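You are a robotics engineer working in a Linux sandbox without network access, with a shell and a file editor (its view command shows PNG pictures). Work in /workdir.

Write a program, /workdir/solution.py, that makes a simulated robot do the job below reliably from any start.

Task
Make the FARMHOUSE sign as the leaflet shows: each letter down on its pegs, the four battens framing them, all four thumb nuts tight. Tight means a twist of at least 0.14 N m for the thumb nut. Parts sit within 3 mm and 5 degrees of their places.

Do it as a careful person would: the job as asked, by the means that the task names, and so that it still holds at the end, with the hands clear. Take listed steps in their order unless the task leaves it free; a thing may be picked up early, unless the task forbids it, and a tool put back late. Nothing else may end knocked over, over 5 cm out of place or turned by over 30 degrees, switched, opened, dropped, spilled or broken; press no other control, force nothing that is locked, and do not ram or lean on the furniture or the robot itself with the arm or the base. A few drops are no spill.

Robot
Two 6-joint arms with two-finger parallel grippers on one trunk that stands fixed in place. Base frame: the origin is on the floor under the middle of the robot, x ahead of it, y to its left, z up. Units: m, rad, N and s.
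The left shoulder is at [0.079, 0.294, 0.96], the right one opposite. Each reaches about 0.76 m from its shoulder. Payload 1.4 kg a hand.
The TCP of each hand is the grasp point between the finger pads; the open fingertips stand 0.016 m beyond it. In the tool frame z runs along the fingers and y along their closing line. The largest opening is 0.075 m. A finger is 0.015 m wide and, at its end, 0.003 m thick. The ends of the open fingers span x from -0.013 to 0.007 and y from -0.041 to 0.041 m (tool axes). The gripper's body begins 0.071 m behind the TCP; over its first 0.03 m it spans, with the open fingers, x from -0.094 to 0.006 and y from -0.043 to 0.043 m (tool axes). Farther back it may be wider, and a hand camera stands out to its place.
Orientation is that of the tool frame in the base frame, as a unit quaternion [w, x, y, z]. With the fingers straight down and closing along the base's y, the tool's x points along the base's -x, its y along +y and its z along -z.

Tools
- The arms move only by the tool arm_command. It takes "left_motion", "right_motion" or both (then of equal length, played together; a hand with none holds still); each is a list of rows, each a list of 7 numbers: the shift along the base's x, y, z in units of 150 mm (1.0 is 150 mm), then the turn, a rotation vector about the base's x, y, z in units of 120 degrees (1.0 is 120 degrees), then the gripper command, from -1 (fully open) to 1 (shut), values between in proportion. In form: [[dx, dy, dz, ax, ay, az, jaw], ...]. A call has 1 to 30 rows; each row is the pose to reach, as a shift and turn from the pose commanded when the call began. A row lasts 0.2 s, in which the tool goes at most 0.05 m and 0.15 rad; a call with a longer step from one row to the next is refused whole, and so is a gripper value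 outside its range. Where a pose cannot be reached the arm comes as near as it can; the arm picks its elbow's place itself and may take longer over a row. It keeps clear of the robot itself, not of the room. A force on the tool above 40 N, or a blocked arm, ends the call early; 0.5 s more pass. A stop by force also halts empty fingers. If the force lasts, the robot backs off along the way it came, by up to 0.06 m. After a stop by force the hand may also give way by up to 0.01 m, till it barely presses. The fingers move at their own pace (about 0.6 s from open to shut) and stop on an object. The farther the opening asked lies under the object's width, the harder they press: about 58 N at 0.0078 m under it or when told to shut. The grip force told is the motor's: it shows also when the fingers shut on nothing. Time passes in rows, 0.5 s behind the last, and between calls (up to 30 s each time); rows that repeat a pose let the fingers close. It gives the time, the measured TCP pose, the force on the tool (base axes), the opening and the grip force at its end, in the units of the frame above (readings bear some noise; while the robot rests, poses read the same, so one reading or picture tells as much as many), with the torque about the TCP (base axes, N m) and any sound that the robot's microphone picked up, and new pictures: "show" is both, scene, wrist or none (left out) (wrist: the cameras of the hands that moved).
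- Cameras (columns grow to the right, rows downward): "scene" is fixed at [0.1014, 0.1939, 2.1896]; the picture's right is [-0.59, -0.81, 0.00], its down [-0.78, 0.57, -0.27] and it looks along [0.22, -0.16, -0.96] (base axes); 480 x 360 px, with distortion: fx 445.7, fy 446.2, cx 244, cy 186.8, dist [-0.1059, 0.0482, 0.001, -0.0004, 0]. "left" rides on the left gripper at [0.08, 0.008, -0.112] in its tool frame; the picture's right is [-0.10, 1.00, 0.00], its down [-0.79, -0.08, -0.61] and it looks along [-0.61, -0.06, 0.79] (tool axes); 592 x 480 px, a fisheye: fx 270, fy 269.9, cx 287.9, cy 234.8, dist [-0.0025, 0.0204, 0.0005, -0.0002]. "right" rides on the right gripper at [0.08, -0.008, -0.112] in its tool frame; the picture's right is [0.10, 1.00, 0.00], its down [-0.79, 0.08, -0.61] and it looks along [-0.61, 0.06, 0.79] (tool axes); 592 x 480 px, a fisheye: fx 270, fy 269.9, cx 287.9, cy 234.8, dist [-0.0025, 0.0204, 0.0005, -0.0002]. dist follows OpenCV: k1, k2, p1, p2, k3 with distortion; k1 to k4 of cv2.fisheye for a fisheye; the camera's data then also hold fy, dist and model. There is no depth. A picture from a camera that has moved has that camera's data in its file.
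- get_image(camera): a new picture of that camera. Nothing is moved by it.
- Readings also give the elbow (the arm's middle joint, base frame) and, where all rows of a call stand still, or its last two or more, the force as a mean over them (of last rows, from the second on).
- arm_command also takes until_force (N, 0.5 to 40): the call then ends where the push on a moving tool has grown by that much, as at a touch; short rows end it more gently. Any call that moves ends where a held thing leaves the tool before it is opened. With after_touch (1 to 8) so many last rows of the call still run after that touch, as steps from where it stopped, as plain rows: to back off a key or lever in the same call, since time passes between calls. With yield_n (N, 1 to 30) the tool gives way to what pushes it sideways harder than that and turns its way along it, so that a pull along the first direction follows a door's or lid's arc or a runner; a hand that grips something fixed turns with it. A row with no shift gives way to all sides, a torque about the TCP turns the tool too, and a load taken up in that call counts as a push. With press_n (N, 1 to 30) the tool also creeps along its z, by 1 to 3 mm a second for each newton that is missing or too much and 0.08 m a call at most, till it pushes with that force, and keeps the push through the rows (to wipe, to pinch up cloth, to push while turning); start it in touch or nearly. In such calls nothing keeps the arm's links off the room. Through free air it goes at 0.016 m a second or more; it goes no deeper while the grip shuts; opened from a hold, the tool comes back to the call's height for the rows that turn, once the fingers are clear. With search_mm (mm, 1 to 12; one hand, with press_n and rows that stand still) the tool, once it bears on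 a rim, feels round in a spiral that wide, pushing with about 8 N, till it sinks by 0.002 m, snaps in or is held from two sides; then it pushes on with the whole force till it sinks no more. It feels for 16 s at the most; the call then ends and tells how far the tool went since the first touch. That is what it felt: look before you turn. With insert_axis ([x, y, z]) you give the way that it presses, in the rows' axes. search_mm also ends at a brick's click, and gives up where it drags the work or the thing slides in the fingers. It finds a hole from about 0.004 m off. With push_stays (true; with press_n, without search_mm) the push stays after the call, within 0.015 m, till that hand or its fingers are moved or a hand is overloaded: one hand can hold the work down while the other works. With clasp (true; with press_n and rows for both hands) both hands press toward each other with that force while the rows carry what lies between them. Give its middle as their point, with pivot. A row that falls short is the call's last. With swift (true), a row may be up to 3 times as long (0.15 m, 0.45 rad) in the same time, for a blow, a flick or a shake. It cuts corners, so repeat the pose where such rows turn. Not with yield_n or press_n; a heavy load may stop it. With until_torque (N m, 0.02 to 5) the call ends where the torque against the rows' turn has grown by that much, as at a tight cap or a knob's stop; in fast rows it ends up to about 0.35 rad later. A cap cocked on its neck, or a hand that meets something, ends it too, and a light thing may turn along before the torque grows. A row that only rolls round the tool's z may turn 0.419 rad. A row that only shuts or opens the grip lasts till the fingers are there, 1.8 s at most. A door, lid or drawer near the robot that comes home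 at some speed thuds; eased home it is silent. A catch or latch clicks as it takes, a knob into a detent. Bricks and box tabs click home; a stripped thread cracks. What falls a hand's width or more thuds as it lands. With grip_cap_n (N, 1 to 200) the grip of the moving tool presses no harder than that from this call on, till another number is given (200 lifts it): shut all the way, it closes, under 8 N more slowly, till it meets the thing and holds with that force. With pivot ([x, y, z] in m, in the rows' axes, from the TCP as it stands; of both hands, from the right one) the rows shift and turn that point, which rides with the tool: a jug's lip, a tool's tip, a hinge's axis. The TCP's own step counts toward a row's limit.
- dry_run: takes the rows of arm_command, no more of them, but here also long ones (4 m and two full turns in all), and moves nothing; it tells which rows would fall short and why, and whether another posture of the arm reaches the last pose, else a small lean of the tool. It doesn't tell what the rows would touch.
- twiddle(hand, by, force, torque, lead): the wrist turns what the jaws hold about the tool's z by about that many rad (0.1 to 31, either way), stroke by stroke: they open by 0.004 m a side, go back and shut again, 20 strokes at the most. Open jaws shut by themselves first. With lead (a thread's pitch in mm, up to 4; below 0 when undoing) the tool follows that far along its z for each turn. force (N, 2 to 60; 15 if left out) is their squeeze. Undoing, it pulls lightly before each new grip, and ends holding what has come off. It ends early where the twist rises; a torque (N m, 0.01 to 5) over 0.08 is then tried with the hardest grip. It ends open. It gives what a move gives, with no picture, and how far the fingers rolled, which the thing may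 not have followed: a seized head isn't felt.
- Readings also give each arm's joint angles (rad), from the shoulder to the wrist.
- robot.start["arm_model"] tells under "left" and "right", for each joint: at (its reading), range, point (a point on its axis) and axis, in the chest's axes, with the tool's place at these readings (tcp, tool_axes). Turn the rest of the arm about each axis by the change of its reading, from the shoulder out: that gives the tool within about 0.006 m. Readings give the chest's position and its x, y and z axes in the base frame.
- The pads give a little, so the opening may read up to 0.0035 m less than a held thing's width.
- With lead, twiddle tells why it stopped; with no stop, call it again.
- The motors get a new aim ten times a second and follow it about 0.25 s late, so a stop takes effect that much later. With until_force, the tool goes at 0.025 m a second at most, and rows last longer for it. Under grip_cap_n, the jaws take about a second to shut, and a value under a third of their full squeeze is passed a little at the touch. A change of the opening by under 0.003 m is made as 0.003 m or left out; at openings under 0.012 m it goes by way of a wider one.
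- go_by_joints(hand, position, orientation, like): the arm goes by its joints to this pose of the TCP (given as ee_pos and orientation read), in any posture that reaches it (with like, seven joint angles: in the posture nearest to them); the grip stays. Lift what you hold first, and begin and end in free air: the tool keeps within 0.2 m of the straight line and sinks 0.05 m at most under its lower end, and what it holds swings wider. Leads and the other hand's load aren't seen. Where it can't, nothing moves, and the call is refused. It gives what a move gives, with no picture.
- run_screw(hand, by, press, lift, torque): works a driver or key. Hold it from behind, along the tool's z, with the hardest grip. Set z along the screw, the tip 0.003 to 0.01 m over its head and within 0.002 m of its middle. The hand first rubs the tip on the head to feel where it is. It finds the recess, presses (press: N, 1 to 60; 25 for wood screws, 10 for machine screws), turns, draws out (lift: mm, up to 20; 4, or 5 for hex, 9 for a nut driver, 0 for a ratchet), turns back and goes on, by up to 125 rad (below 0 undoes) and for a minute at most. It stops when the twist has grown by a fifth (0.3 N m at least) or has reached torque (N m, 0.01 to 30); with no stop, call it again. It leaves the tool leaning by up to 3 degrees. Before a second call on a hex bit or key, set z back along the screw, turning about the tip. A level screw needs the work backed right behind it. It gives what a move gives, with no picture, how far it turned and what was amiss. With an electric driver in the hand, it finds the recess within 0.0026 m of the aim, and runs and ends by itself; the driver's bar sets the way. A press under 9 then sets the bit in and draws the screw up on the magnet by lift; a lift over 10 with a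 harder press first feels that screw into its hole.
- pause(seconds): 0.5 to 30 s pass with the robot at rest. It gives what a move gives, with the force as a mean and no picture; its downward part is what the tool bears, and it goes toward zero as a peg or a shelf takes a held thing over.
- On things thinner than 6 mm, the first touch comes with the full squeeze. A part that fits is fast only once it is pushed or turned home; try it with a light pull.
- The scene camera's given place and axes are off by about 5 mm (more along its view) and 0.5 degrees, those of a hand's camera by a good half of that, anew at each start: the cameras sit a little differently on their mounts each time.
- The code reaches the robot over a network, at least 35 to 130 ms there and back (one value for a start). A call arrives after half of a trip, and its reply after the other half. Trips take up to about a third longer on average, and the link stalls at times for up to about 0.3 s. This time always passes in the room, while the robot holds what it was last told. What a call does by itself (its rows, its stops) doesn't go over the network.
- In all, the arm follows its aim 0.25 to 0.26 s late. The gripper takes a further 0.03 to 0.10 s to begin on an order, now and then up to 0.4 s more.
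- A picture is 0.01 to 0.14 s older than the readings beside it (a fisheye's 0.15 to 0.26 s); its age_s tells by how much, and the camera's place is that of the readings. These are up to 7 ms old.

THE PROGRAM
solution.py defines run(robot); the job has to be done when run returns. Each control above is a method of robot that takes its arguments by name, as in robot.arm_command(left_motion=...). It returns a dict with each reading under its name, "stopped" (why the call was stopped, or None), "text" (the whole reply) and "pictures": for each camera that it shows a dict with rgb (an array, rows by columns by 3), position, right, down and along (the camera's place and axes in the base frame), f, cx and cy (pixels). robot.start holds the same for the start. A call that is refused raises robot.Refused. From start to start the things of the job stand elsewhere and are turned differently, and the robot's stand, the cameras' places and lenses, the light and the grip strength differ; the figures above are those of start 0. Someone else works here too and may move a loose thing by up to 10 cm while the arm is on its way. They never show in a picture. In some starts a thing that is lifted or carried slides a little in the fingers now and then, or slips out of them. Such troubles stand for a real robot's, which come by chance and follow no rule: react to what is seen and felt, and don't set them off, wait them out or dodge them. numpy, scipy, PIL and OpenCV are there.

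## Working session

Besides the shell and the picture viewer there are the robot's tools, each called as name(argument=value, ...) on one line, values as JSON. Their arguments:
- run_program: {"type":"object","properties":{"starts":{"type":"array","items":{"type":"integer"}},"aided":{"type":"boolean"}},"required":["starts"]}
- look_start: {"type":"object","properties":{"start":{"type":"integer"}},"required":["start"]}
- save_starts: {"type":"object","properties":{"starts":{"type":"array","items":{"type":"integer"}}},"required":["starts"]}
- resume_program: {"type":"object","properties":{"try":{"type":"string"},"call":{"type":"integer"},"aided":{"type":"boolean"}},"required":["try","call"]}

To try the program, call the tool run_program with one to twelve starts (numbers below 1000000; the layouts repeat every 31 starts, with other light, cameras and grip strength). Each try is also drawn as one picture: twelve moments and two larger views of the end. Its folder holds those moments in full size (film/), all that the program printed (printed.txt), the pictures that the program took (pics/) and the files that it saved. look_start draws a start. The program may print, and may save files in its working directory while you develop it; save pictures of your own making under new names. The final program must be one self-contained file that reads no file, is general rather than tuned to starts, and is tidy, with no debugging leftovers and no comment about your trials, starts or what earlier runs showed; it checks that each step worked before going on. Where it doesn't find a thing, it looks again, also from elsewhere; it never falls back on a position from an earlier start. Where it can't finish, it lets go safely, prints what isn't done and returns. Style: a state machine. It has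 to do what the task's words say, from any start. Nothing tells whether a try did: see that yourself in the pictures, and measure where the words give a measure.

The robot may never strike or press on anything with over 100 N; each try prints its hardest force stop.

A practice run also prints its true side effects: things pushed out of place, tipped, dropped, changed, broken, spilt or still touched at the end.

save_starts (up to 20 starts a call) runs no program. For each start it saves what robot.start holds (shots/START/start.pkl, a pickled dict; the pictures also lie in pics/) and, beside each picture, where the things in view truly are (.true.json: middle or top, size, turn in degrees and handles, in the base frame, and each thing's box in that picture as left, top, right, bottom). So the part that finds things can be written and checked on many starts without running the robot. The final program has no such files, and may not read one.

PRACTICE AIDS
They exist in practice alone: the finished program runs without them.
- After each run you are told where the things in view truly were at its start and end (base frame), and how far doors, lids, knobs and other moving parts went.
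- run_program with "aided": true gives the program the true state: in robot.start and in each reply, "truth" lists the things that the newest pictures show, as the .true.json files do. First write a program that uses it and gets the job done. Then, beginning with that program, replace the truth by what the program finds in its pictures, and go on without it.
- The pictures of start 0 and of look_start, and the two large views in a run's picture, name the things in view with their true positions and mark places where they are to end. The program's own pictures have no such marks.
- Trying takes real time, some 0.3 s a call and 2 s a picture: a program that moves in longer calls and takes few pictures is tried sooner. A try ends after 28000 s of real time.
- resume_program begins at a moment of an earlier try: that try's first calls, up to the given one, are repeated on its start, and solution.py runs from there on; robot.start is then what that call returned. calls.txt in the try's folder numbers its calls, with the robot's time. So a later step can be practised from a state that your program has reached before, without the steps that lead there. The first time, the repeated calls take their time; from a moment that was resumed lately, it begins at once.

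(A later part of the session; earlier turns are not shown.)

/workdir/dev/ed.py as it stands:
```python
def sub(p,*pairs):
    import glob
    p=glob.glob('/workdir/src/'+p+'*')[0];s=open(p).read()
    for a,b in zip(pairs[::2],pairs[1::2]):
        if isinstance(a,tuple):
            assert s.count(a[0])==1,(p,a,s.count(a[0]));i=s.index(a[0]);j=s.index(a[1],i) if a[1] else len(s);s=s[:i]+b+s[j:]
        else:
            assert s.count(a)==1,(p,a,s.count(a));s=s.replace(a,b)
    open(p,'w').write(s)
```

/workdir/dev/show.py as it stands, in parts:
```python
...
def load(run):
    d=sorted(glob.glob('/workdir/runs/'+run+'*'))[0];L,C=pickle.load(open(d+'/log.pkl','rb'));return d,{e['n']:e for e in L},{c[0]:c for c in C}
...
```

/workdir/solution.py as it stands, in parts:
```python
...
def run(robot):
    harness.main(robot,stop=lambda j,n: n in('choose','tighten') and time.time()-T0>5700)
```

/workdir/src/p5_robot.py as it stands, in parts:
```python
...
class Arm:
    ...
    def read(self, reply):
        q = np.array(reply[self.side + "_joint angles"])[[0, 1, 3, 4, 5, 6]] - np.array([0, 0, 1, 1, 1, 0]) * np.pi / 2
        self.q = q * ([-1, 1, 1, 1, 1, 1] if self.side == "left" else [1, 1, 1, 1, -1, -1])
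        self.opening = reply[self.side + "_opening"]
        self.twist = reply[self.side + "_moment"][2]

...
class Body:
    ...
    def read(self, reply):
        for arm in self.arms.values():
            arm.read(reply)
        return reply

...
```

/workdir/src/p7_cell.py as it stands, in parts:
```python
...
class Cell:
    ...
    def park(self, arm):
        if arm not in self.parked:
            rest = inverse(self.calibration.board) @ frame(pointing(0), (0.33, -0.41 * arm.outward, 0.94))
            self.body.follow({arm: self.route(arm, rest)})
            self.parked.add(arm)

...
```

```bash
cd /workdir/dev; cat > x42.py <<'E'
from ed import sub
sub('p6','''0.7 * (pitch < -15 * DEG)''','''1.4 * (pitch < -15 * DEG)''')
sub('p8','''                if norm(change[:3]) > 12 * MM or norm(change[3:]) > 10 * DEG:
''','''                if norm(change[:3]) > 12 * MM or norm(change[3:]) > 10 * DEG:
                    self.aims = {}
''','''    def run(self, state):
        while state:
            try:
                state = state()
            except (Trouble, self.robot.Refused) as trouble:
                print(f"{state.__name__}: {trouble}")
                self.troubles += 1
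                state = self.recover if self.troubles < MOST_TROUBLES + 10 else None
''','''    def run(self, state):
        """Whatever goes wrong in a state leads to recovery, and to the end once even that keeps failing."""
        while state:
            try:
                state = state()
            except Exception as trouble:
                print(f"{state.__name__}: {trouble!r}")
                self.troubles += 1
                state = self.recover if self.troubles < MOST_TROUBLES + 10 else self.report
''','''        """Clears the hands and tells what is not done."""
        for arm in self.cell.arms:
            self.cell.park(arm)
        left''','''        """Clears the hands."""
        for arm in self.cell.arms:
            self.cell.park(arm)
        return self.report

    def report(self):
        """Tells what is not done."""
        left''')
E
python3 x42.py; python3 lint.py; python3 st1.py | tail -5; cat lint.py; cat dv.py | head -30; cat ../solution.py; for f in ../src/p*.py; do echo "== $f"; head -2 $f; tail -3 $f | cat -A | cut -c1-80; done
```

```text
unused []
unknown attrs set()
long []
A (199,261,746) A  cost3.0 at(-290,-160,-1) yaw70 tilt6 left w58 o74 p-9 l5 cam(150,277,883) pull False 0.0s
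H (196,52,746) H  cost2.6 at(-82,-163,-2) yaw105 tilt0 right w46 o62 p40 l-0 cam(241,-85,795) pull False 0.1s
S (205,-142,746) S  cost2.2 at(112,-154,-2) yaw145 tilt0 right w58 o74 p-12 l0 cam(179,-190,890) pull False 0.1s
E (192,-440,746) E  cost4.3 at(411,-167,-1) yaw75 tilt19 right w58 o74 p-17 l5 cam(143,-449,894) pull False 0.6s
vet S  cost2.2 at(112,-154,-2) yaw145 tilt0 right w58 o74 p-12 l-0 cam(179,-190,890)
import ast,glob,builtins,symtable,re,collections
src=''.join(open(f).read()+'\n' for f in sorted(glob.glob('/workdir/src/p[0-9]*.py')))
top=symtable.symtable(src,'x','exec');G={s.get_name() for s in top.get_symbols() if s.is_assigned() or s.is_imported() or s.is_namespace()}
def walk(t):
    for s in t.get_symbols():
        if s.is_referenced() and s.is_global() and s.get_name() not in G and not hasattr(builtins,s.get_name()): print('undefined',s.get_name(),'in',t.get_name())
    for c in t.get_children(): walk(c)
walk(top)
T=ast.parse(src);loads=collections.Counter();stores=set()
for n in ast.walk(T):
    if isinstance(n,ast.Name) and isinstance(n.ctx,ast.Load): loads[n.id]+=1
    if isinstance(n,ast.Attribute):
        if isinstance(n.ctx,ast.Load): loads[n.attr]+=1
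        else: stores.add(n.attr)
    if isinstance(n,ast.FunctionDef): stores.add(n.name)
print('unused',sorted(x for x in G|stores if not loads[x] and not x.startswith('__')))
cls={a.attr for a in ast.walk(T) if isinstance(a,ast.Attribute) and isinstance(a.value,ast.Name) and a.value.id in('self','arm','part','cell','plan','view','hold','fit','shape','NUT')}
cv={t.id for c in ast.walk(T) if isinstance(c,ast.ClassDef) for a in c.body if isinstance(a,ast.Assign) for t in ast.walk(a.targets[0]) if isinstance(t,ast.Name)}
print('unknown attrs',cls-stores-cv)
print('long',[(i+1,len(l)) for i,l in enumerate(src.split('\n')) if len(l)>130])
import glob,pickle,json,sys,time
for _f in sorted(glob.glob('/workdir/src/p[0-9]*.py')): exec(compile(open(_f).read(),_f,'exec'))
from base import save,gam,loadpic,truth,campose
np.set_printoptions(precision=4,suppress=True,linewidth=170)
def draw(view,items,s=2,crop=None,g=0.7):
    im=cv2.resize(gam(np.asarray(view.lens['rgb']),g),None,fx=s,fy=s,interpolation=cv2.INTER_CUBIC)
    for pts,col in items:
        for u in view.pixels(pts):
            if abs(u).max()<2000: cv2.circle(im,tuple((((u+.5)*s-.5)*4).round().astype(int)),3,col,-1,cv2.LINE_AA,2)
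    if crop is not None:
        u=view.pixels(np.asarray(crop[0],float));im=cv2.getRectSubPix(im,crop[1],(float(u[0]*s),float(u[1]*s)))
    return im
def tile(ims,n):
    ims=list(ims)+[ims[0]*0]*(-len(ims)%n);return np.vstack([np.hstack(ims[i:i+n]) for i in range(0,len(ims),n)])
import sys,time
sys.path.insert(0,'/workdir/dev')
import harness
T0=time.time()
def run(robot):
    harness.main(robot,stop=lambda j,n: n in('choose','tighten') and time.time()-T0>5700)
== ../src/p1_geometry.py
"""Builds the FARMHOUSE sign: nine letters, two short battens, two long battens, four thumb nuts.

    return turn(UP * yaw) @ turn([0, -pitch, 0]) @ turn([lean, 0, 0]) @ DOWN$
$
$
== ../src/p2_shapes.py
# ---------------------------------------------------------------- the shapes of the parts

    return frame(u @ v, (0.08, 0.008 * s, -0.1113))$
$
$
== ../src/p3_view.py
# ---------------------------------------------------------------- pictures

        return sample(self.rgb, pixels), seen$
$
$
== ../src/p4_find.py
# ---------------------------------------------------------------- finding the parts

    return np.array([0.8, 1, 0.89]) / np.median(colours / colours[:, 1:2], axis=
$
$
== ../src/p5_robot.py
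# ---------------------------------------------------------------- where the arms truly are

        arm.mount = inverse(fit.pose) if fit.share > 0.6 else mount$
$
$
== ../src/p6_plan.py
# ---------------------------------------------------------------- the table and what lies on it

                        if cost < least:$
                            best, least = tool, cost$
        return best$
== ../src/p7_cell.py
# ---------------------------------------------------------------- looking and moving over the table

            return None$
        self.travel({arm: tool})$
        return self.see(arm)$
== ../src/p8_job.py
# ---------------------------------------------------------------- the job

def run(robot):$
    job = Job(robot)$
    job.run(job.wake)$
```

```bash
cd /workdir; for s in 125 131 132 134 135 139 145 148 152 154; do echo "== $s"; grep -E '^!!' runs/034_start$s/trace.txt | cut -c1-170; echo "retries: $(grep -c '^retry' runs/034_start$s/trace.txt)"; done
```

```text
== 125
!! Trouble the move ended early: stopped in row 25 (left hand): the held thing left the tool; the commanded pose is now the measured one 755
retries: 4
== 131
!! Trouble the move ended early: out of reach 261
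!! Trouble the move ended early: out of reach 274
!! Lost the H does not show where it should be 283
retries: 5
== 132
!! Trouble the U does not go onto its pins 257
!! Lost the U does not show where it should be 288
retries: 10
== 134
!! Lost the U does not show where it should be 195
!! Lost the U does not show where it should be 217
!! Trouble the long batten lies otherwise than planned 497
!! Trouble the long batten does not go onto its pins 617
!! Lost the long batten does not show where it should be 706
retries: 21
== 135
!! Lost the E does not show where it should be 284
!! Trouble the long batten lies otherwise than planned 487
retries: 1
== 139
!! Lost the O does not show where it should be 110
!! Trouble the move ended early: stopped in row 12 (right hand): the force on the tool passed its limit at 40 N (the readings are from after the stop); the commanded pose
!! Trouble the long batten lies otherwise than planned 484
retries: 3
== 145
!! Trouble the move ended early: out of reach 764
retries: 2
== 148
!! Trouble the move ended early: stopped in row 25 (left hand): the held thing left the tool; the commanded pose is now the measured one 803
!! Trouble the move ended early: out of reach 847
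retries: 7
== 152
!! Lost the M does not show where it should be 85
!! Trouble the move ended early: stopped in row 5 (left hand): the held thing left the tool; the commanded pose is now the measured one 295
retries: 3
== 154
retries: 6
```

```bash
cd /workdir; cp solution.py dev/wrapper_solution.py; cat > dev/build.py <<'E'
import glob
text='\n\n\n'.join(open(f).read().strip('\n') for f in sorted(glob.glob('/workdir/src/p[0-9]*.py')))+'\n'
open('/workdir/solution.py','w').write(text)
E
python3 dev/build.py; cp -r src old/src_035; wc solution.py; grep -nE "^\s*#|^import|^from|open\(|pickle" solution.py; grep -niE "trial|earlier|start [0-9]|debug|layout" solution.py; cd /tmp && time python3 -c "
import importlib.util as u
s=u.spec_from_file_location('solution','/workdir/solution.py');m=u.module_from_spec(s);s.loader.exec_module(m)
import pickle,glob
class R:
    Refused=KeyError
    start=pickle.load(open(sorted(glob.glob('/workdir/shots/*/start.pkl'))[0],'rb'))
m.run(R())" | tail -3
```

```text
  2692  17452 134925 solution.py
7:import cv2
8:import numpy as np
9:from numpy.linalg import norm
17:# ---------------------------------------------------------------- rigid motions
96:# ---------------------------------------------------------------- the arm's links
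145:# ---------------------------------------------------------------- the shapes of the parts
147:# An edge is sought in one channel, a mix of red, green and blue; ANY takes any change of colour.
274:# A grip is: x and y of its middle, the direction in which the fingers close (degrees), its width.
395:    # Radius and height as they show: against a bright ground, black looks smaller than it is.
399:    # Between the fingers its outline shows it this much nearer than it is.
466:# One finger in the tool's frame, with the jaws shut: the outer edge on the camera's side, and the
467:# far edge of its pad.
491:# ---------------------------------------------------------------- pictures
660:# ---------------------------------------------------------------- finding the parts
945:# ---------------------------------------------------------------- where the arms truly are
1292:# ---------------------------------------------------------------- the table and what lies on it
1423:# ---------------------------------------------------------------- planning holds and moves
1882:# ---------------------------------------------------------------- looking and moving over the table
2091:# ---------------------------------------------------------------- the job
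1850:        """An arm and a pose from which a nut shows from the side, unlike the earlier sights; or None."""
finish: AttributeError("'R' object has no attribute 'go_by_joints'")
finish: AttributeError("'R' object has no attribute 'go_by_joints'")
Not done: F, A, R, M, H, O, U, S, E, short batten, short batten, long batten, long batten, thumb nut, thumb nut, thumb nut, thumb nut
real	0m2.776s
user	0m2.835s
sys	0m0.036s
```

run_program(starts=[177,171,157,172,164,178,155,167,175,182])

```text
start 177: the program ran to its end; ended at 414 s after 282 calls; force stops 0; side effects: fs back is still touched; picture: runs/035_start177/film.png
truly, at the start (base frame, m): short batten middle [0.387, 0.409, 0.745], turned -41.0 degrees; tin f letter middle [0.242, 0.133, 0.746], turned -88.0 degrees; tin a letter middle [0.206, 0.257, 0.746], turned -20.0 degrees; long batten middle [0.524, -0.043, 0.747], turned -90.0 degrees; tin r letter middle [0.235, 0.354, 0.746], turned 13.0 degrees; tin h letter middle [0.204, 0.049, 0.746], turned -165.0 degrees; short batten middle [0.517, -0.452, 0.747], turned 64.0 degrees; tin o letter middle [0.231, -0.234, 0.746], turned 120.0 degrees; tin u letter middle [0.43, -0.449, 0.746], turned 177.0 degrees; long batten middle [0.474, -0.023, 0.747], turned -90.0 degrees; tin s letter middle [0.213, -0.145, 0.746], turned -125.0 degrees; tin e letter middle [0.2, -0.444, 0.747], turned -15.0 degrees; tin m letter middle [0.242, -0.033, 0.746], turned -92.0 degrees; thumb nut middle [0.663, 0.294, 0.739], turned 57.0 degrees; thumb nut middle [0.572, -0.26, 0.739], turned -85.0 degrees; thumb nut middle [0.479, 0.395, 0.747], turned 104.0 degrees
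truly, at the end (base frame, m): short batten middle [0.387, 0.41, 0.745], turned -41.0 degrees; tin f letter middle [0.091, 0.121, 0.768], turned -47.0 degrees; tin a letter middle [-0.04, 0.161, 0.061], turned -171.0 degrees; long batten middle [0.524, -0.043, 0.747], turned -90.0 degrees; tin r letter middle [0.173, 0.033, 0.769], turned -47.0 degrees; short batten middle [0.517, -0.452, 0.747], turned 64.0 degrees; tin o letter middle [0.295, -0.099, 0.771], turned 133.0 degrees; tin u letter middle [0.335, -0.143, 0.771], turned -47.0 degrees; long batten middle [0.474, -0.023, 0.747], turned -90.0 degrees; tin s letter middle [0.382, -0.202, 0.771], turned 92.0 degrees; tin e letter middle [0.2, -0.444, 0.746], turned -14.0 degrees; tin m letter middle [0.214, -0.011, 0.77], turned -47.0 degrees; thumb nut middle [0.663, 0.294, 0.739], turned 57.0 degrees; thumb nut middle [0.572, -0.26, 0.739], turned -85.0 degrees; thumb nut middle [0.479, 0.395, 0.747], turned 104.0 degrees; thumb nut middle [0.353, -0.443, 0.747], turned -109.0 degrees
approach: Trouble('the move ended early: out of reach')
check: Trouble('the S is not down on its place')
approach: Trouble('the move ended early: stopped in row 13 (right hand): the arm was blocked (hand on something outside); the commanded pose is now the measured one')
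approach: Trouble('the move ended early: stopped in row 19 (right hand): the arm was blocked (hand on something outside); the commanded pose is now the measured one')
approach: Trouble('the move ended early: stopped in row 14 (right hand): the arm was blocked (hand on something outside); the commanded pose is now the measured one')
approach: Lost('the S does not show where it should be')
seek: Trouble('the move ended early: stopped in row 15 (right hand): the arm was blocked (hand on something outside); the commanded pose is now the measured one')
seek: Trouble('the move ended early: stopped in row 11 (right hand): the arm was blocked (hand on something outside); the commanded pose is now the measured one')
seek: Trouble('the move ended early: stopped in row 11 (right hand): the arm was blocked (hand on something outside); the commanded pose is now the measured one')
seek: Trouble('the move ended early: stopped in row 11 (right hand): the arm was blocked (hand on something outside); the commanded pose is now the measured one')
seek: Trouble('the move ended early: stopped in row 11 (right hand): the arm was blocked (hand on something outside); the commanded pose is now the measured one')
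seek: Trouble('the move ended early: stopped in row 12 (right hand): the arm was blocked (hand on something outside); the commanded pose is now the measured one')
seek: Trouble('the move ended early: stopped in row 12 (right hand): the arm was blocked (hand on something outside); the commanded pose is now the measured one')
Not done: A, H, S, E, short batten, short batten, long batten, long batten, thumb nut, thumb nut, thumb nut, thumb nut

start 171: the program ran to its end; ended at 1288 s after 784 calls; force stops 0; side effects: none; picture: runs/035_start171/film.png
truly, at the start (base frame, m): short batten middle [0.439, 0.363, 0.745], turned 100.0 degrees; tin f letter middle [0.351, 0.067, 0.746], turned 92.0 degrees; tin a letter middle [0.334, 0.2, 0.746], turned -92.0 degrees; long batten middle [0.624, -0.093, 0.747], turned -90.0 degrees; tin r letter middle [0.298, 0.27, 0.746], turned 178.0 degrees; tin h letter middle [0.342, 0.0, 0.746], turned -85.0 degrees; short batten middle [0.467, -0.431, 0.747], turned 0.0 degrees; tin o letter middle [0.33, -0.245, 0.746], turned -38.0 degrees; tin u letter middle [0.334, -0.338, 0.746], turned -149.0 degrees; long batten middle [0.574, -0.073, 0.747], turned -90.0 degrees; tin s letter middle [0.342, -0.166, 0.746], turned -86.0 degrees; tin e letter middle [0.405, -0.518, 0.745], turned 141.0 degrees; tin m letter middle [0.327, -0.084, 0.746], turned 174.0 degrees; thumb nut middle [0.749, 0.208, 0.739], turned -65.0 degrees; thumb nut middle [0.611, -0.443, 0.747], turned -156.0 degrees; thumb nut middle [0.386, 0.305, 0.747], turned 17.0 degrees
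truly, at the end (base frame, m): short batten middle [0.466, 0.207, 0.757], turned 179.0 degrees; tin f letter middle [0.466, 0.157, 0.756], turned -90.0 degrees; tin a letter middle [0.466, 0.097, 0.756], turned -91.0 degrees; long batten middle [0.408, -0.082, 0.757], turned -90.0 degrees; tin r letter middle [0.466, 0.037, 0.756], turned -90.0 degrees; tin h letter middle [0.465, -0.083, 0.756], turned -90.0 degrees; short batten middle [0.463, -0.373, 0.757], turned -1.0 degrees; tin o letter middle [0.465, -0.143, 0.756], turned -90.0 degrees; tin u letter middle [0.464, -0.203, 0.756], turned -91.0 degrees; long batten middle [0.523, -0.084, 0.757], turned -90.0 degrees; tin s letter middle [0.464, -0.263, 0.756], turned -91.0 degrees; tin e letter middle [0.464, -0.323, 0.756], turned -91.0 degrees; tin m letter middle [0.466, -0.023, 0.756], turned -91.0 degrees; thumb nut middle [0.524, 0.207, 0.775], turned -74.0 degrees; thumb nut middle [0.407, -0.373, 0.775], turned -135.0 degrees; thumb nut middle [0.41, 0.207, 0.775], turned -30.0 degrees
approach: Lost('the M does not show where it should be')
tighten: Trouble('the move ended early: stopped in row 25 (right hand): the held thing left the tool; the commanded pose is now the measured one')
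The sign is finished.

start 157: the program ran to its end; ended at 1451 s after 911 calls; force stops 0; side effects: none; picture: runs/035_start157/film.png
truly, at the start (base frame, m): short batten middle [0.402, 0.307, 0.747], turned 138.0 degrees; tin f letter middle [0.288, 0.349, 0.746], turned -155.0 degrees; tin a letter middle [0.253, 0.142, 0.746], turned 24.0 degrees; long batten middle [0.575, -0.039, 0.747], turned -93.0 degrees; tin r letter middle [0.292, 0.249, 0.746], turned -87.0 degrees; tin h letter middle [0.263, 0.02, 0.746], turned -25.0 degrees; short batten middle [0.336, -0.51, 0.747], turned 46.0 degrees; tin o letter middle [0.266, -0.253, 0.746], turned -69.0 degrees; tin u letter middle [0.292, -0.415, 0.746], turned -93.0 degrees; long batten middle [0.524, -0.073, 0.747], turned -90.0 degrees; tin s letter middle [0.292, -0.166, 0.746], turned -86.0 degrees; tin e letter middle [0.444, -0.449, 0.746], turned 58.0 degrees; tin m letter middle [0.292, -0.083, 0.746], turned -92.0 degrees; thumb nut middle [0.752, 0.183, 0.739], turned -154.0 degrees; thumb nut middle [0.669, -0.432, 0.739], turned 63.0 degrees; thumb nut middle [0.621, 0.293, 0.739], turned -105.0 degrees
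truly, at the end (base frame, m): short batten middle [0.419, 0.208, 0.757], turned 180.0 degrees; tin f letter middle [0.418, 0.158, 0.756], turned -90.0 degrees; tin a letter middle [0.418, 0.098, 0.756], turned -90.0 degrees; long batten middle [0.36, -0.083, 0.757], turned -90.0 degrees; tin r letter middle [0.417, 0.038, 0.756], turned -90.0 degrees; tin h letter middle [0.417, -0.083, 0.756], turned -90.0 degrees; short batten middle [0.416, -0.373, 0.757], turned 0.0 degrees; tin o letter middle [0.417, -0.143, 0.756], turned -90.0 degrees; tin u letter middle [0.417, -0.203, 0.756], turned -90.0 degrees; long batten middle [0.474, -0.082, 0.757], turned -90.0 degrees; tin s letter middle [0.416, -0.263, 0.756], turned -90.0 degrees; tin e letter middle [0.416, -0.322, 0.756], turned -90.0 degrees; tin m letter middle [0.417, -0.023, 0.756], turned -90.0 degrees; thumb nut middle [0.475, 0.207, 0.775], turned -135.0 degrees; thumb nut middle [0.473, -0.373, 0.775], turned 121.0 degrees; thumb nut middle [0.361, 0.208, 0.775], turned -77.0 degrees
The sign is finished.

start 172: the program ran to its end; ended at 1405 s after 860 calls; force stops 0; side effects: none; picture: runs/035_start172/film.png
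truly, at the start (base frame, m): short batten middle [0.467, 0.315, 0.747], turned 0.0 degrees; tin f letter middle [0.342, 0.133, 0.746], turned -88.0 degrees; tin a letter middle [0.475, 0.413, 0.742], turned 64.0 degrees; long batten middle [0.624, -0.043, 0.747], turned -90.0 degrees; tin r letter middle [0.333, 0.358, 0.746], turned 100.0 degrees; tin h letter middle [0.342, 0.05, 0.746], turned -85.0 degrees; short batten middle [0.607, -0.441, 0.747], turned 51.0 degrees; tin o letter middle [0.343, -0.102, 0.746], turned 179.0 degrees; tin u letter middle [0.322, -0.351, 0.746], turned -2.0 degrees; long batten middle [0.574, -0.023, 0.747], turned -90.0 degrees; tin s letter middle [0.355, -0.436, 0.746], turned 17.0 degrees; tin e letter middle [0.342, -0.282, 0.746], turned -88.0 degrees; tin m letter middle [0.326, -0.023, 0.746], turned -9.0 degrees; thumb nut middle [0.637, 0.313, 0.747], turned -135.0 degrees; thumb nut middle [0.73, -0.284, 0.739], turned -39.0 degrees; thumb nut middle [0.575, 0.438, 0.741], turned 157.0 degrees
truly, at the end (base frame, m): short batten middle [0.468, 0.257, 0.757], turned 0.0 degrees; tin f letter middle [0.469, 0.207, 0.756], turned -90.0 degrees; tin a letter middle [0.468, 0.147, 0.756], turned -90.0 degrees; long batten middle [0.41, -0.033, 0.757], turned -90.0 degrees; tin r letter middle [0.468, 0.087, 0.756], turned -90.0 degrees; tin h letter middle [0.468, -0.033, 0.756], turned -90.0 degrees; short batten middle [0.467, -0.323, 0.757], turned 0.0 degrees; tin o letter middle [0.468, -0.093, 0.756], turned 90.0 degrees; tin u letter middle [0.468, -0.152, 0.756], turned -90.0 degrees; long batten middle [0.526, -0.033, 0.757], turned -90.0 degrees; tin s letter middle [0.468, -0.213, 0.756], turned -90.0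 degrees; tin e letter middle [0.468, -0.273, 0.756], turned -90.0 degrees; tin m letter middle [0.468, 0.027, 0.756], turned -89.0 degrees; thumb nut middle [0.411, 0.257, 0.775], turned 72.0 degrees; thumb nut middle [0.525, -0.323, 0.775], turned -10.0 degrees; thumb nut middle [0.525, 0.257, 0.775], turned -20.0 degrees
approach: Lost('the long batten does not show where it should be')
The sign is finished.

start 164: the program ran to its end; ended at 1425 s after 862 calls; force stops 0; side effects: none; picture: runs/035_start164/film.png
truly, at the start (base frame, m): short batten middle [0.374, 0.329, 0.747], turned 107.0 degrees; tin f letter middle [0.36, 0.138, 0.746], turned -51.0 degrees; tin a letter middle [0.392, 0.216, 0.746], turned -94.0 degrees; long batten middle [0.674, -0.043, 0.747], turned -90.0 degrees; tin r letter middle [0.522, 0.383, 0.746], turned -135.0 degrees; tin h letter middle [0.392, 0.05, 0.746], turned -85.0 degrees; short batten middle [0.621, -0.477, 0.746], turned 71.0 degrees; tin o letter middle [0.366, -0.197, 0.746], turned 129.0 degrees; tin u letter middle [0.38, -0.273, 0.746], turned -99.0 degrees; long batten middle [0.717, -0.126, 0.739], turned -91.0 degrees; tin s letter middle [0.392, -0.116, 0.746], turned -86.0 degrees; tin e letter middle [0.472, -0.46, 0.746], turned 138.0 degrees; tin m letter middle [0.373, -0.041, 0.746], turned 107.0 degrees; thumb nut middle [0.779, 0.274, 0.739], turned -52.0 degrees; thumb nut middle [0.614, -0.341, 0.747], turned 2.0 degrees; thumb nut middle [0.467, 0.319, 0.747], turned 166.0 degrees
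truly, at the end (base frame, m): short batten middle [0.51, 0.256, 0.757], turned 179.0 degrees; tin f letter middle [0.51, 0.206, 0.756], turned -91.0 degrees; tin a letter middle [0.509, 0.146, 0.756], turned -91.0 degrees; long batten middle [0.565, -0.035, 0.757], turned -91.0 degrees; tin r letter middle [0.509, 0.086, 0.756], turned -90.0 degrees; tin h letter middle [0.508, -0.034, 0.756], turned -91.0 degrees; short batten middle [0.504, -0.324, 0.757], turned -1.0 degrees; tin o letter middle [0.507, -0.094, 0.756], turned 90.0 degrees; tin u letter middle [0.506, -0.154, 0.756], turned -90.0 degrees; long batten middle [0.45, -0.033, 0.757], turned -91.0 degrees; tin s letter middle [0.505, -0.214, 0.756], turned 89.0 degrees; tin e letter middle [0.505, -0.273, 0.756], turned -91.0 degrees; tin m letter middle [0.509, 0.026, 0.756], turned -91.0 degrees; thumb nut middle [0.568, 0.256, 0.775], turned -77.0 degrees; thumb nut middle [0.448, -0.323, 0.775], turned 23.0 degrees; thumb nut middle [0.454, 0.257, 0.775], turned 104.0 degrees
approach: Lost('the long batten does not show where it should be')
tighten: Trouble('the move ended early: stopped in row 19 (right hand): the held thing left the tool; the commanded pose is now the measured one')
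The sign is finished.

start 178: the program ran to its end; ended at 1613 s after 937 calls; force stops 0; side effects: none; picture: runs/035_start178/film.png
truly, at the start (base frame, m): short batten middle [0.517, 0.365, 0.747], turned 0.0 degrees; tin f letter middle [0.335, 0.19, 0.743], turned 179.0 degrees; tin a letter middle [0.409, 0.428, 0.746], turned -72.0 degrees; long batten middle [0.638, 0.086, 0.747], turned 91.0 degrees; tin r letter middle [0.63, 0.447, 0.746], turned -44.0 degrees; tin h letter middle [0.369, 0.276, 0.746], turned -58.0 degrees; short batten middle [0.62, -0.431, 0.745], turned -122.0 degrees; tin o letter middle [0.352, -0.374, 0.746], turned -167.0 degrees; tin u letter middle [0.372, -0.286, 0.746], turned 14.0 degrees; long batten middle [0.619, 0.027, 0.747], turned -89.0 degrees; tin s letter middle [0.36, -0.076, 0.746], turned 112.0 degrees; tin e letter middle [0.442, -0.388, 0.746], turned -78.0 degrees; tin m letter middle [0.392, 0.017, 0.746], turned -92.0 degrees; thumb nut middle [0.786, 0.239, 0.739], turned -52.0 degrees; thumb nut middle [0.732, -0.289, 0.739], turned 105.0 degrees; thumb nut middle [0.524, 0.436, 0.747], turned -166.0 degrees
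truly, at the end (base frame, m): short batten middle [0.512, 0.307, 0.757], turned 0.0 degrees; tin f letter middle [0.511, 0.258, 0.756], turned -90.0 degrees; tin a letter middle [0.512, 0.197, 0.756], turned -91.0 degrees; long batten middle [0.454, 0.017, 0.757], turned 90.0 degrees; tin r letter middle [0.512, 0.137, 0.756], turned -90.0 degrees; tin h letter middle [0.512, 0.018, 0.756], turned -90.0 degrees; short batten middle [0.511, -0.273, 0.757], turned -180.0 degrees; tin o letter middle [0.512, -0.043, 0.756], turned -90.0 degrees; tin u letter middle [0.512, -0.103, 0.756], turned -90.0 degrees; long batten middle [0.569, 0.018, 0.757], turned -90.0 degrees; tin s letter middle [0.512, -0.163, 0.756], turned 90.0 degrees; tin e letter middle [0.512, -0.223, 0.756], turned -90.0 degrees; tin m letter middle [0.512, 0.078, 0.756], turned -90.0 degrees; thumb nut middle [0.569, -0.273, 0.775], turned -157.0 degrees; thumb nut middle [0.569, 0.307, 0.775], turned 77.0 degrees; thumb nut middle [0.455, 0.307, 0.775], turned -86.0 degrees
approach: Trouble('the long batten lies otherwise than planned')
tighten: Trouble('the thumb nut slipped out of the fingers')
tighten: Trouble('the move ended early: stopped in row 25 (right hand): the held thing left the tool; the commanded pose is now the measured one')
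tighten: Trouble('the thumb nut slipped out of the fingers')
The sign is finished.

start 155: the program ran to its end; ended at 1515 s after 981 calls; force stops 0; side effects: none; picture: runs/035_start155/film.png
truly, at the start (base frame, m): short batten middle [0.357, 0.276, 0.747], turned -176.0 degrees; tin f letter middle [0.359, 0.346, 0.747], turned -106.0 degrees; tin a letter middle [0.292, 0.166, 0.746], turned -94.0 degrees; long batten middle [0.574, -0.093, 0.747], turned -90.0 degrees; tin r letter middle [0.481, 0.33, 0.746], turned 19.0 degrees; tin h letter middle [0.258, -0.02, 0.746], turned -165.0 degrees; short batten middle [0.572, -0.472, 0.747], turned -47.0 degrees; tin o letter middle [0.302, -0.501, 0.746], turned -9.0 degrees; tin u letter middle [0.292, -0.415, 0.746], turned -93.0 degrees; long batten middle [0.524, -0.073, 0.747], turned -90.0 degrees; tin s letter middle [0.27, -0.183, 0.746], turned -123.0 degrees; tin e letter middle [0.274, -0.272, 0.746], turned 67.0 degrees; tin m letter middle [0.299, 0.089, 0.746], turned -152.0 degrees; thumb nut middle [0.585, 0.27, 0.747], turned 115.0 degrees; thumb nut middle [0.623, -0.237, 0.739], turned 11.0 degrees; thumb nut middle [0.596, 0.365, 0.739], turned -70.0 degrees
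truly, at the end (base frame, m): short batten middle [0.413, 0.206, 0.757], turned -180.0 degrees; tin f letter middle [0.413, 0.156, 0.756], turned -90.0 degrees; tin a letter middle [0.414, 0.096, 0.756], turned -91.0 degrees; long batten middle [0.356, -0.084, 0.757], turned -90.0 degrees; tin r letter middle [0.414, 0.036, 0.756], turned -90.0 degrees; tin h letter middle [0.414, -0.084, 0.756], turned 90.0 degrees; short batten middle [0.414, -0.374, 0.757], turned 0.0 degrees; tin o letter middle [0.414, -0.144, 0.756], turned 90.0 degrees; tin u letter middle [0.414, -0.204, 0.756], turned -90.0 degrees; long batten middle [0.471, -0.083, 0.757], turned -90.0 degrees; tin s letter middle [0.414, -0.264, 0.756], turned 90.0 degrees; tin e letter middle [0.414, -0.324, 0.756], turned -90.0 degrees; tin m letter middle [0.414, -0.024, 0.756], turned -90.0 degrees; thumb nut middle [0.357, 0.206, 0.775], turned 123.0 degrees; thumb nut middle [0.471, -0.374, 0.775], turned 4.0 degrees; thumb nut middle [0.471, 0.206, 0.775], turned -80.0 degrees
approach: Trouble('the M lies otherwise than planned')
retry: Trouble('the short batten does not go onto its pins')
retry: Trouble('the long batten does not go onto its pins')
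The sign is finished.

start 167: the program ran to its end; ended at 1562 s after 1012 calls; force stops 0; side effects: none; picture: runs/035_start167/film.png
truly, at the start (base frame, m): short batten middle [0.402, 0.364, 0.745], turned -102.0 degrees; tin f letter middle [0.35, 0.241, 0.746], turned -151.0 degrees; tin a letter middle [0.323, 0.115, 0.746], turned 179.0 degrees; long batten middle [0.624, -0.093, 0.747], turned -90.0 degrees; tin r letter middle [0.55, 0.33, 0.746], turned 53.0 degrees; tin h letter middle [0.313, -0.012, 0.746], turned 98.0 degrees; short batten middle [0.442, -0.518, 0.746], turned -98.0 degrees; tin o letter middle [0.342, -0.268, 0.746], turned -94.0 degrees; tin u letter middle [0.324, -0.481, 0.746], turned 106.0 degrees; long batten middle [0.574, -0.073, 0.747], turned -90.0 degrees; tin s letter middle [0.323, -0.192, 0.746], turned -175.0 degrees; tin e letter middle [0.304, -0.335, 0.746], turned -76.0 degrees; tin m letter middle [0.342, -0.083, 0.746], turned -92.0 degrees; thumb nut middle [0.724, 0.183, 0.739], turned -109.0 degrees; thumb nut middle [0.677, -0.448, 0.739], turned -168.0 degrees; thumb nut middle [0.441, 0.252, 0.747], turned 9.0 degrees
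truly, at the end (base frame, m): short batten middle [0.472, 0.208, 0.757], turned -176.0 degrees; tin f letter middle [0.476, 0.158, 0.756], turned -86.0 degrees; tin a letter middle [0.48, 0.099, 0.756], turned -86.0 degrees; long batten middle [0.436, -0.086, 0.757], turned -86.0 degrees; tin r letter middle [0.484, 0.039, 0.756], turned -86.0 degrees; tin h letter middle [0.493, -0.081, 0.756], turned 94.0 degrees; short batten middle [0.514, -0.371, 0.757], turned 4.0 degrees; tin o letter middle [0.497, -0.141, 0.756], turned -86.0 degrees; tin u letter middle [0.502, -0.2, 0.756], turned -86.0 degrees; long batten middle [0.55, -0.077, 0.757], turned -86.0 degrees; tin s letter middle [0.505, -0.26, 0.756], turned 94.0 degrees; tin e letter middle [0.51, -0.32, 0.756], turned -85.0 degrees; tin m letter middle [0.489, -0.021, 0.756], turned -86.0 degrees; thumb nut middle [0.529, 0.213, 0.775], turned -158.0 degrees; thumb nut middle [0.457, -0.374, 0.775], turned -150.0 degrees; thumb nut middle [0.416, 0.205, 0.775], turned -64.0 degrees
approach: Trouble('the move ended early: out of reach')
grip: Trouble('the fingers stand on the long batten')
grip: Trouble('the fingers stand on the long batten')
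grip: Trouble('the fingers missed the long batten')
tighten: Trouble('the move ended early: stopped in row 25 (left hand): the held thing left the tool; the commanded pose is now the measured one')
tighten: Trouble('the move ended early: stopped in row 25 (right hand): the held thing left the tool; the commanded pose is now the measured one')
tighten: Trouble('the move ended early: stopped in row 25 (right hand): the held thing left the tool; the commanded pose is now the measured one')
The sign is finished.

start 175: the program ran to its end; ended at 1203 s after 751 calls; force stops 0; side effects: none; picture: runs/035_start175/film.png
truly, at the start (base frame, m): short batten middle [0.647, 0.336, 0.746], turned 57.0 degrees; tin f letter middle [0.342, 0.083, 0.746], turned -88.0 degrees; tin a letter middle [0.324, 0.304, 0.746], turned 47.0 degrees; long batten middle [0.624, -0.093, 0.747], turned -90.0 degrees; tin r letter middle [0.411, 0.274, 0.746], turned 86.0 degrees; tin h letter middle [0.35, -0.011, 0.746], turned -171.0 degrees; short batten middle [0.562, -0.532, 0.745], turned -91.0 degrees; tin o letter middle [0.348, -0.262, 0.746], turned 161.0 degrees; tin u letter middle [0.358, -0.479, 0.746], turned 69.0 degrees; long batten middle [0.574, -0.073, 0.747], turned -90.0 degrees; tin s letter middle [0.342, -0.166, 0.746], turned -86.0 degrees; tin e letter middle [0.348, -0.368, 0.746], turned 28.0 degrees; tin m letter middle [0.342, -0.083, 0.746], turned -92.0 degrees; thumb nut middle [0.668, 0.156, 0.739], turned 61.0 degrees; thumb nut middle [0.672, -0.131, 0.739], turned 147.0 degrees; thumb nut middle [0.491, 0.328, 0.747], turned -131.0 degrees
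truly, at the end (base frame, m): short batten middle [0.468, 0.207, 0.757], turned 0.0 degrees; tin f letter middle [0.467, 0.157, 0.756], turned -90.0 degrees; tin a letter middle [0.467, 0.097, 0.756], turned -90.0 degrees; long batten middle [0.41, -0.083, 0.757], turned -90.0 degrees; tin r letter middle [0.467, 0.037, 0.756], turned -91.0 degrees; tin h letter middle [0.467, -0.083, 0.756], turned 90.0 degrees; short batten middle [0.466, -0.372, 0.757], turned 0.0 degrees; tin o letter middle [0.467, -0.143, 0.756], turned 90.0 degrees; tin u letter middle [0.467, -0.203, 0.756], turned -90.0 degrees; long batten middle [0.525, -0.083, 0.757], turned -90.0 degrees; tin s letter middle [0.466, -0.263, 0.756], turned -90.0 degrees; tin e letter middle [0.466, -0.323, 0.756], turned -90.0 degrees; tin m letter middle [0.467, -0.023, 0.756], turned -90.0 degrees; thumb nut middle [0.524, 0.207, 0.776], turned -65.0 degrees; thumb nut middle [0.654, -0.186, 0.741], turned 16.0 degrees; thumb nut middle [0.41, 0.207, 0.776], turned 53.0 degrees
Not done: thumb nut, thumb nut, thumb nut, thumb nut

start 182: the program ran to its end; ended at 1425 s after 900 calls; force stops 0; side effects: none; picture: runs/035_start182/film.png
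truly, at the start (base frame, m): short batten middle [0.467, 0.265, 0.747], turned 0.0 degrees; tin f letter middle [0.472, 0.337, 0.746], turned -145.0 degrees; tin a letter middle [0.34, 0.189, 0.746], turned -174.0 degrees; long batten middle [0.624, -0.093, 0.747], turned -90.0 degrees; tin r letter middle [0.318, 0.278, 0.746], turned -132.0 degrees; tin h letter middle [0.342, 0.0, 0.746], turned -85.0 degrees; short batten middle [0.48, -0.492, 0.747], turned 166.0 degrees; tin o letter middle [0.31, -0.319, 0.746], turned -140.0 degrees; tin u letter middle [0.31, -0.408, 0.746], turned -52.0 degrees; long batten middle [0.574, -0.073, 0.747], turned -90.0 degrees; tin s letter middle [0.342, -0.166, 0.746], turned -86.0 degrees; tin e letter middle [0.361, -0.518, 0.745], turned 74.0 degrees; tin m letter middle [0.342, -0.083, 0.746], turned -92.0 degrees; thumb nut middle [0.685, -0.056, 0.739], turned 112.0 degrees; thumb nut middle [0.601, -0.421, 0.747], turned 81.0 degrees; thumb nut middle [0.555, 0.341, 0.747], turned 25.0 degrees
truly, at the end (base frame, m): short batten middle [0.468, 0.206, 0.757], turned 0.0 degrees; tin f letter middle [0.467, 0.156, 0.756], turned -90.0 degrees; tin a letter middle [0.467, 0.097, 0.756], turned -91.0 degrees; long batten middle [0.408, -0.083, 0.757], turned -91.0 degrees; tin r letter middle [0.466, 0.037, 0.756], turned -90.0 degrees; tin h letter middle [0.465, -0.084, 0.756], turned -90.0 degrees; short batten middle [0.463, -0.374, 0.757], turned 180.0 degrees; tin o letter middle [0.464, -0.144, 0.756], turned -90.0 degrees; tin u letter middle [0.464, -0.204, 0.756], turned -90.0 degrees; long batten middle [0.523, -0.084, 0.757], turned -90.0 degrees; tin s letter middle [0.464, -0.263, 0.756], turned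 -90.0 degrees; tin e letter middle [0.463, -0.323, 0.756], turned -90.0 degrees; tin m letter middle [0.466, -0.024, 0.756], turned -90.0 degrees; thumb nut middle [0.525, 0.206, 0.775], turned 176.0 degrees; thumb nut middle [0.406, -0.373, 0.775], turned 103.0 degrees; thumb nut middle [0.411, 0.207, 0.775], turned 72.0 degrees
The sign is finished.
```

```bash
cd /workdir/runs/035_start177; ls; sed -n 150,282p calls.txt | cut -c1-150; ls pics | tr '\n' ' ' | cut -c1-200; ls pics | wc -l
```

```text
calls.txt
film
film.png
pics
printed.txt
solution.py
150 232.8 s arm_command
151 232.8 s get_image
152 234.2 s arm_command
153 234.3 s get_image
154 235.6 s arm_command
155 235.7 s get_image
156 238.0 s arm_command
157 240.0 s arm_command
158 241.0 s arm_command
159 242.7 s arm_command
160 244.5 s arm_command
161 244.6 s get_image
162 248.3 s arm_command
163 248.5 s dry_run
164 248.7 s dry_run
165 248.8 s dry_run
166 248.9 s dry_run
167 254.0 s arm_command
168 255.2 s arm_command
169 255.3 s get_image
170 257.0 s arm_command
171 257.1 s get_image
172 258.8 s arm_command
173 260.2 s arm_command
174 261.8 s arm_command
175 261.9 s get_image
176 264.6 s arm_command
177 264.8 s get_image
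178 266.4 s arm_command
179 266.5 s get_image
180 268.8 s arm_command
181 271.0 s arm_command
182 272.1 s arm_command
183 273.3 s arm_command
184 275.2 s arm_command
185 275.3 s get_image
186 281.9 s arm_command
187 281.9 s dry_run
188 282.1 s dry_run
189 282.2 s dry_run
190 282.3 s dry_run
191 286.5 s arm_command
192 287.9 s arm_command
193 288.1 s get_image
194 289.7 s arm_command
195 289.8 s get_image
196 290.7 s arm_command
197 291.6 s go_by_joints
198 292.7 s pause
199 294.3 s arm_command
200 298.3 s arm_command
201 298.4 s dry_run
202 298.8 s dry_run
203 298.9 s dry_run
204 299.0 s dry_run
205 299.1 s dry_run
206 303.4 s arm_command
207 304.6 s arm_command
208 304.7 s get_image
209 306.4 s arm_command
210 306.5 s get_image
211 308.2 s arm_command
212 309.4 s arm_command
213 310.6 s arm_command
214 312.1 s arm_command
215 313.7 s arm_command
216 313.8 s get_image
217 318.9 s arm_command
218 320.9 s arm_command
219 321.0 s get_image
220 322.8 s arm_command
221 322.9 s get_image
222 324.4 s arm_command
223 324.5 s get_image
224 325.8 s arm_command
225 325.9 s get_image
226 328.2 s arm_command
227 330.4 s arm_command
228 331.4 s arm_command
229 337.5 s arm_command
230 339.3 s arm_command
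231 339.4 s get_image
232 351.1 s arm_command
233 351.4 s dry_run
234 351.5 s dry_run
235 351.6 s dry_run
236 351.7 s dry_run
237 354.9 s arm_command
238 355.2 s dry_run
239 355.6 s dry_run
240 355.7 s dry_run
241 355.8 s dry_run
242 356.6 s go_by_joints
243 357.7 s pause
244 362.1 s arm_command
245 362.3 s dry_run
246 362.5 s dry_run
247 362.6 s dry_run
248 362.7 s dry_run
249 363.5 s go_by_joints
250 364.6 s pause
251 367.9 s arm_command
252 368.2 s dry_run
253 368.3 s dry_run
254 368.4 s dry_run
255 368.5 s dry_run
256 369.4 s go_by_joints
257 370.5 s pause
258 373.7 s arm_command
259 374.9 s arm_command
260 375.0 s get_image
261 379.3 s arm_command
262 380.2 s go_by_joints
263 381.3 s pause
264 383.9 s arm_command
265 384.8 s go_by_joints
266 385.9 s pause
267 388.7 s arm_command
268 389.5 s go_by_joints
269 390.7 s pause
270 393.4 s arm_command
271 394.3 s go_by_joints
272 395.4 s pause
273 398.2 s arm_command
274 399.1 s go_by_joints
275 400.2 s pause
276 403.2 s arm_command
277 404.1 s go_by_joints
278 405.2 s pause
279 408.0 s arm_command
280 408.9 s go_by_joints
281 410.0 s pause
282 413.9 s arm_command
000_left.json 000_left.png 000_right.json 000_right.png 000_scene.json 000_scene.png 003_left.json 003_left.png 006_right.json 006_right.png 010_left.json 010_left.png 013_left.json 013_left.png 015_l
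142
```

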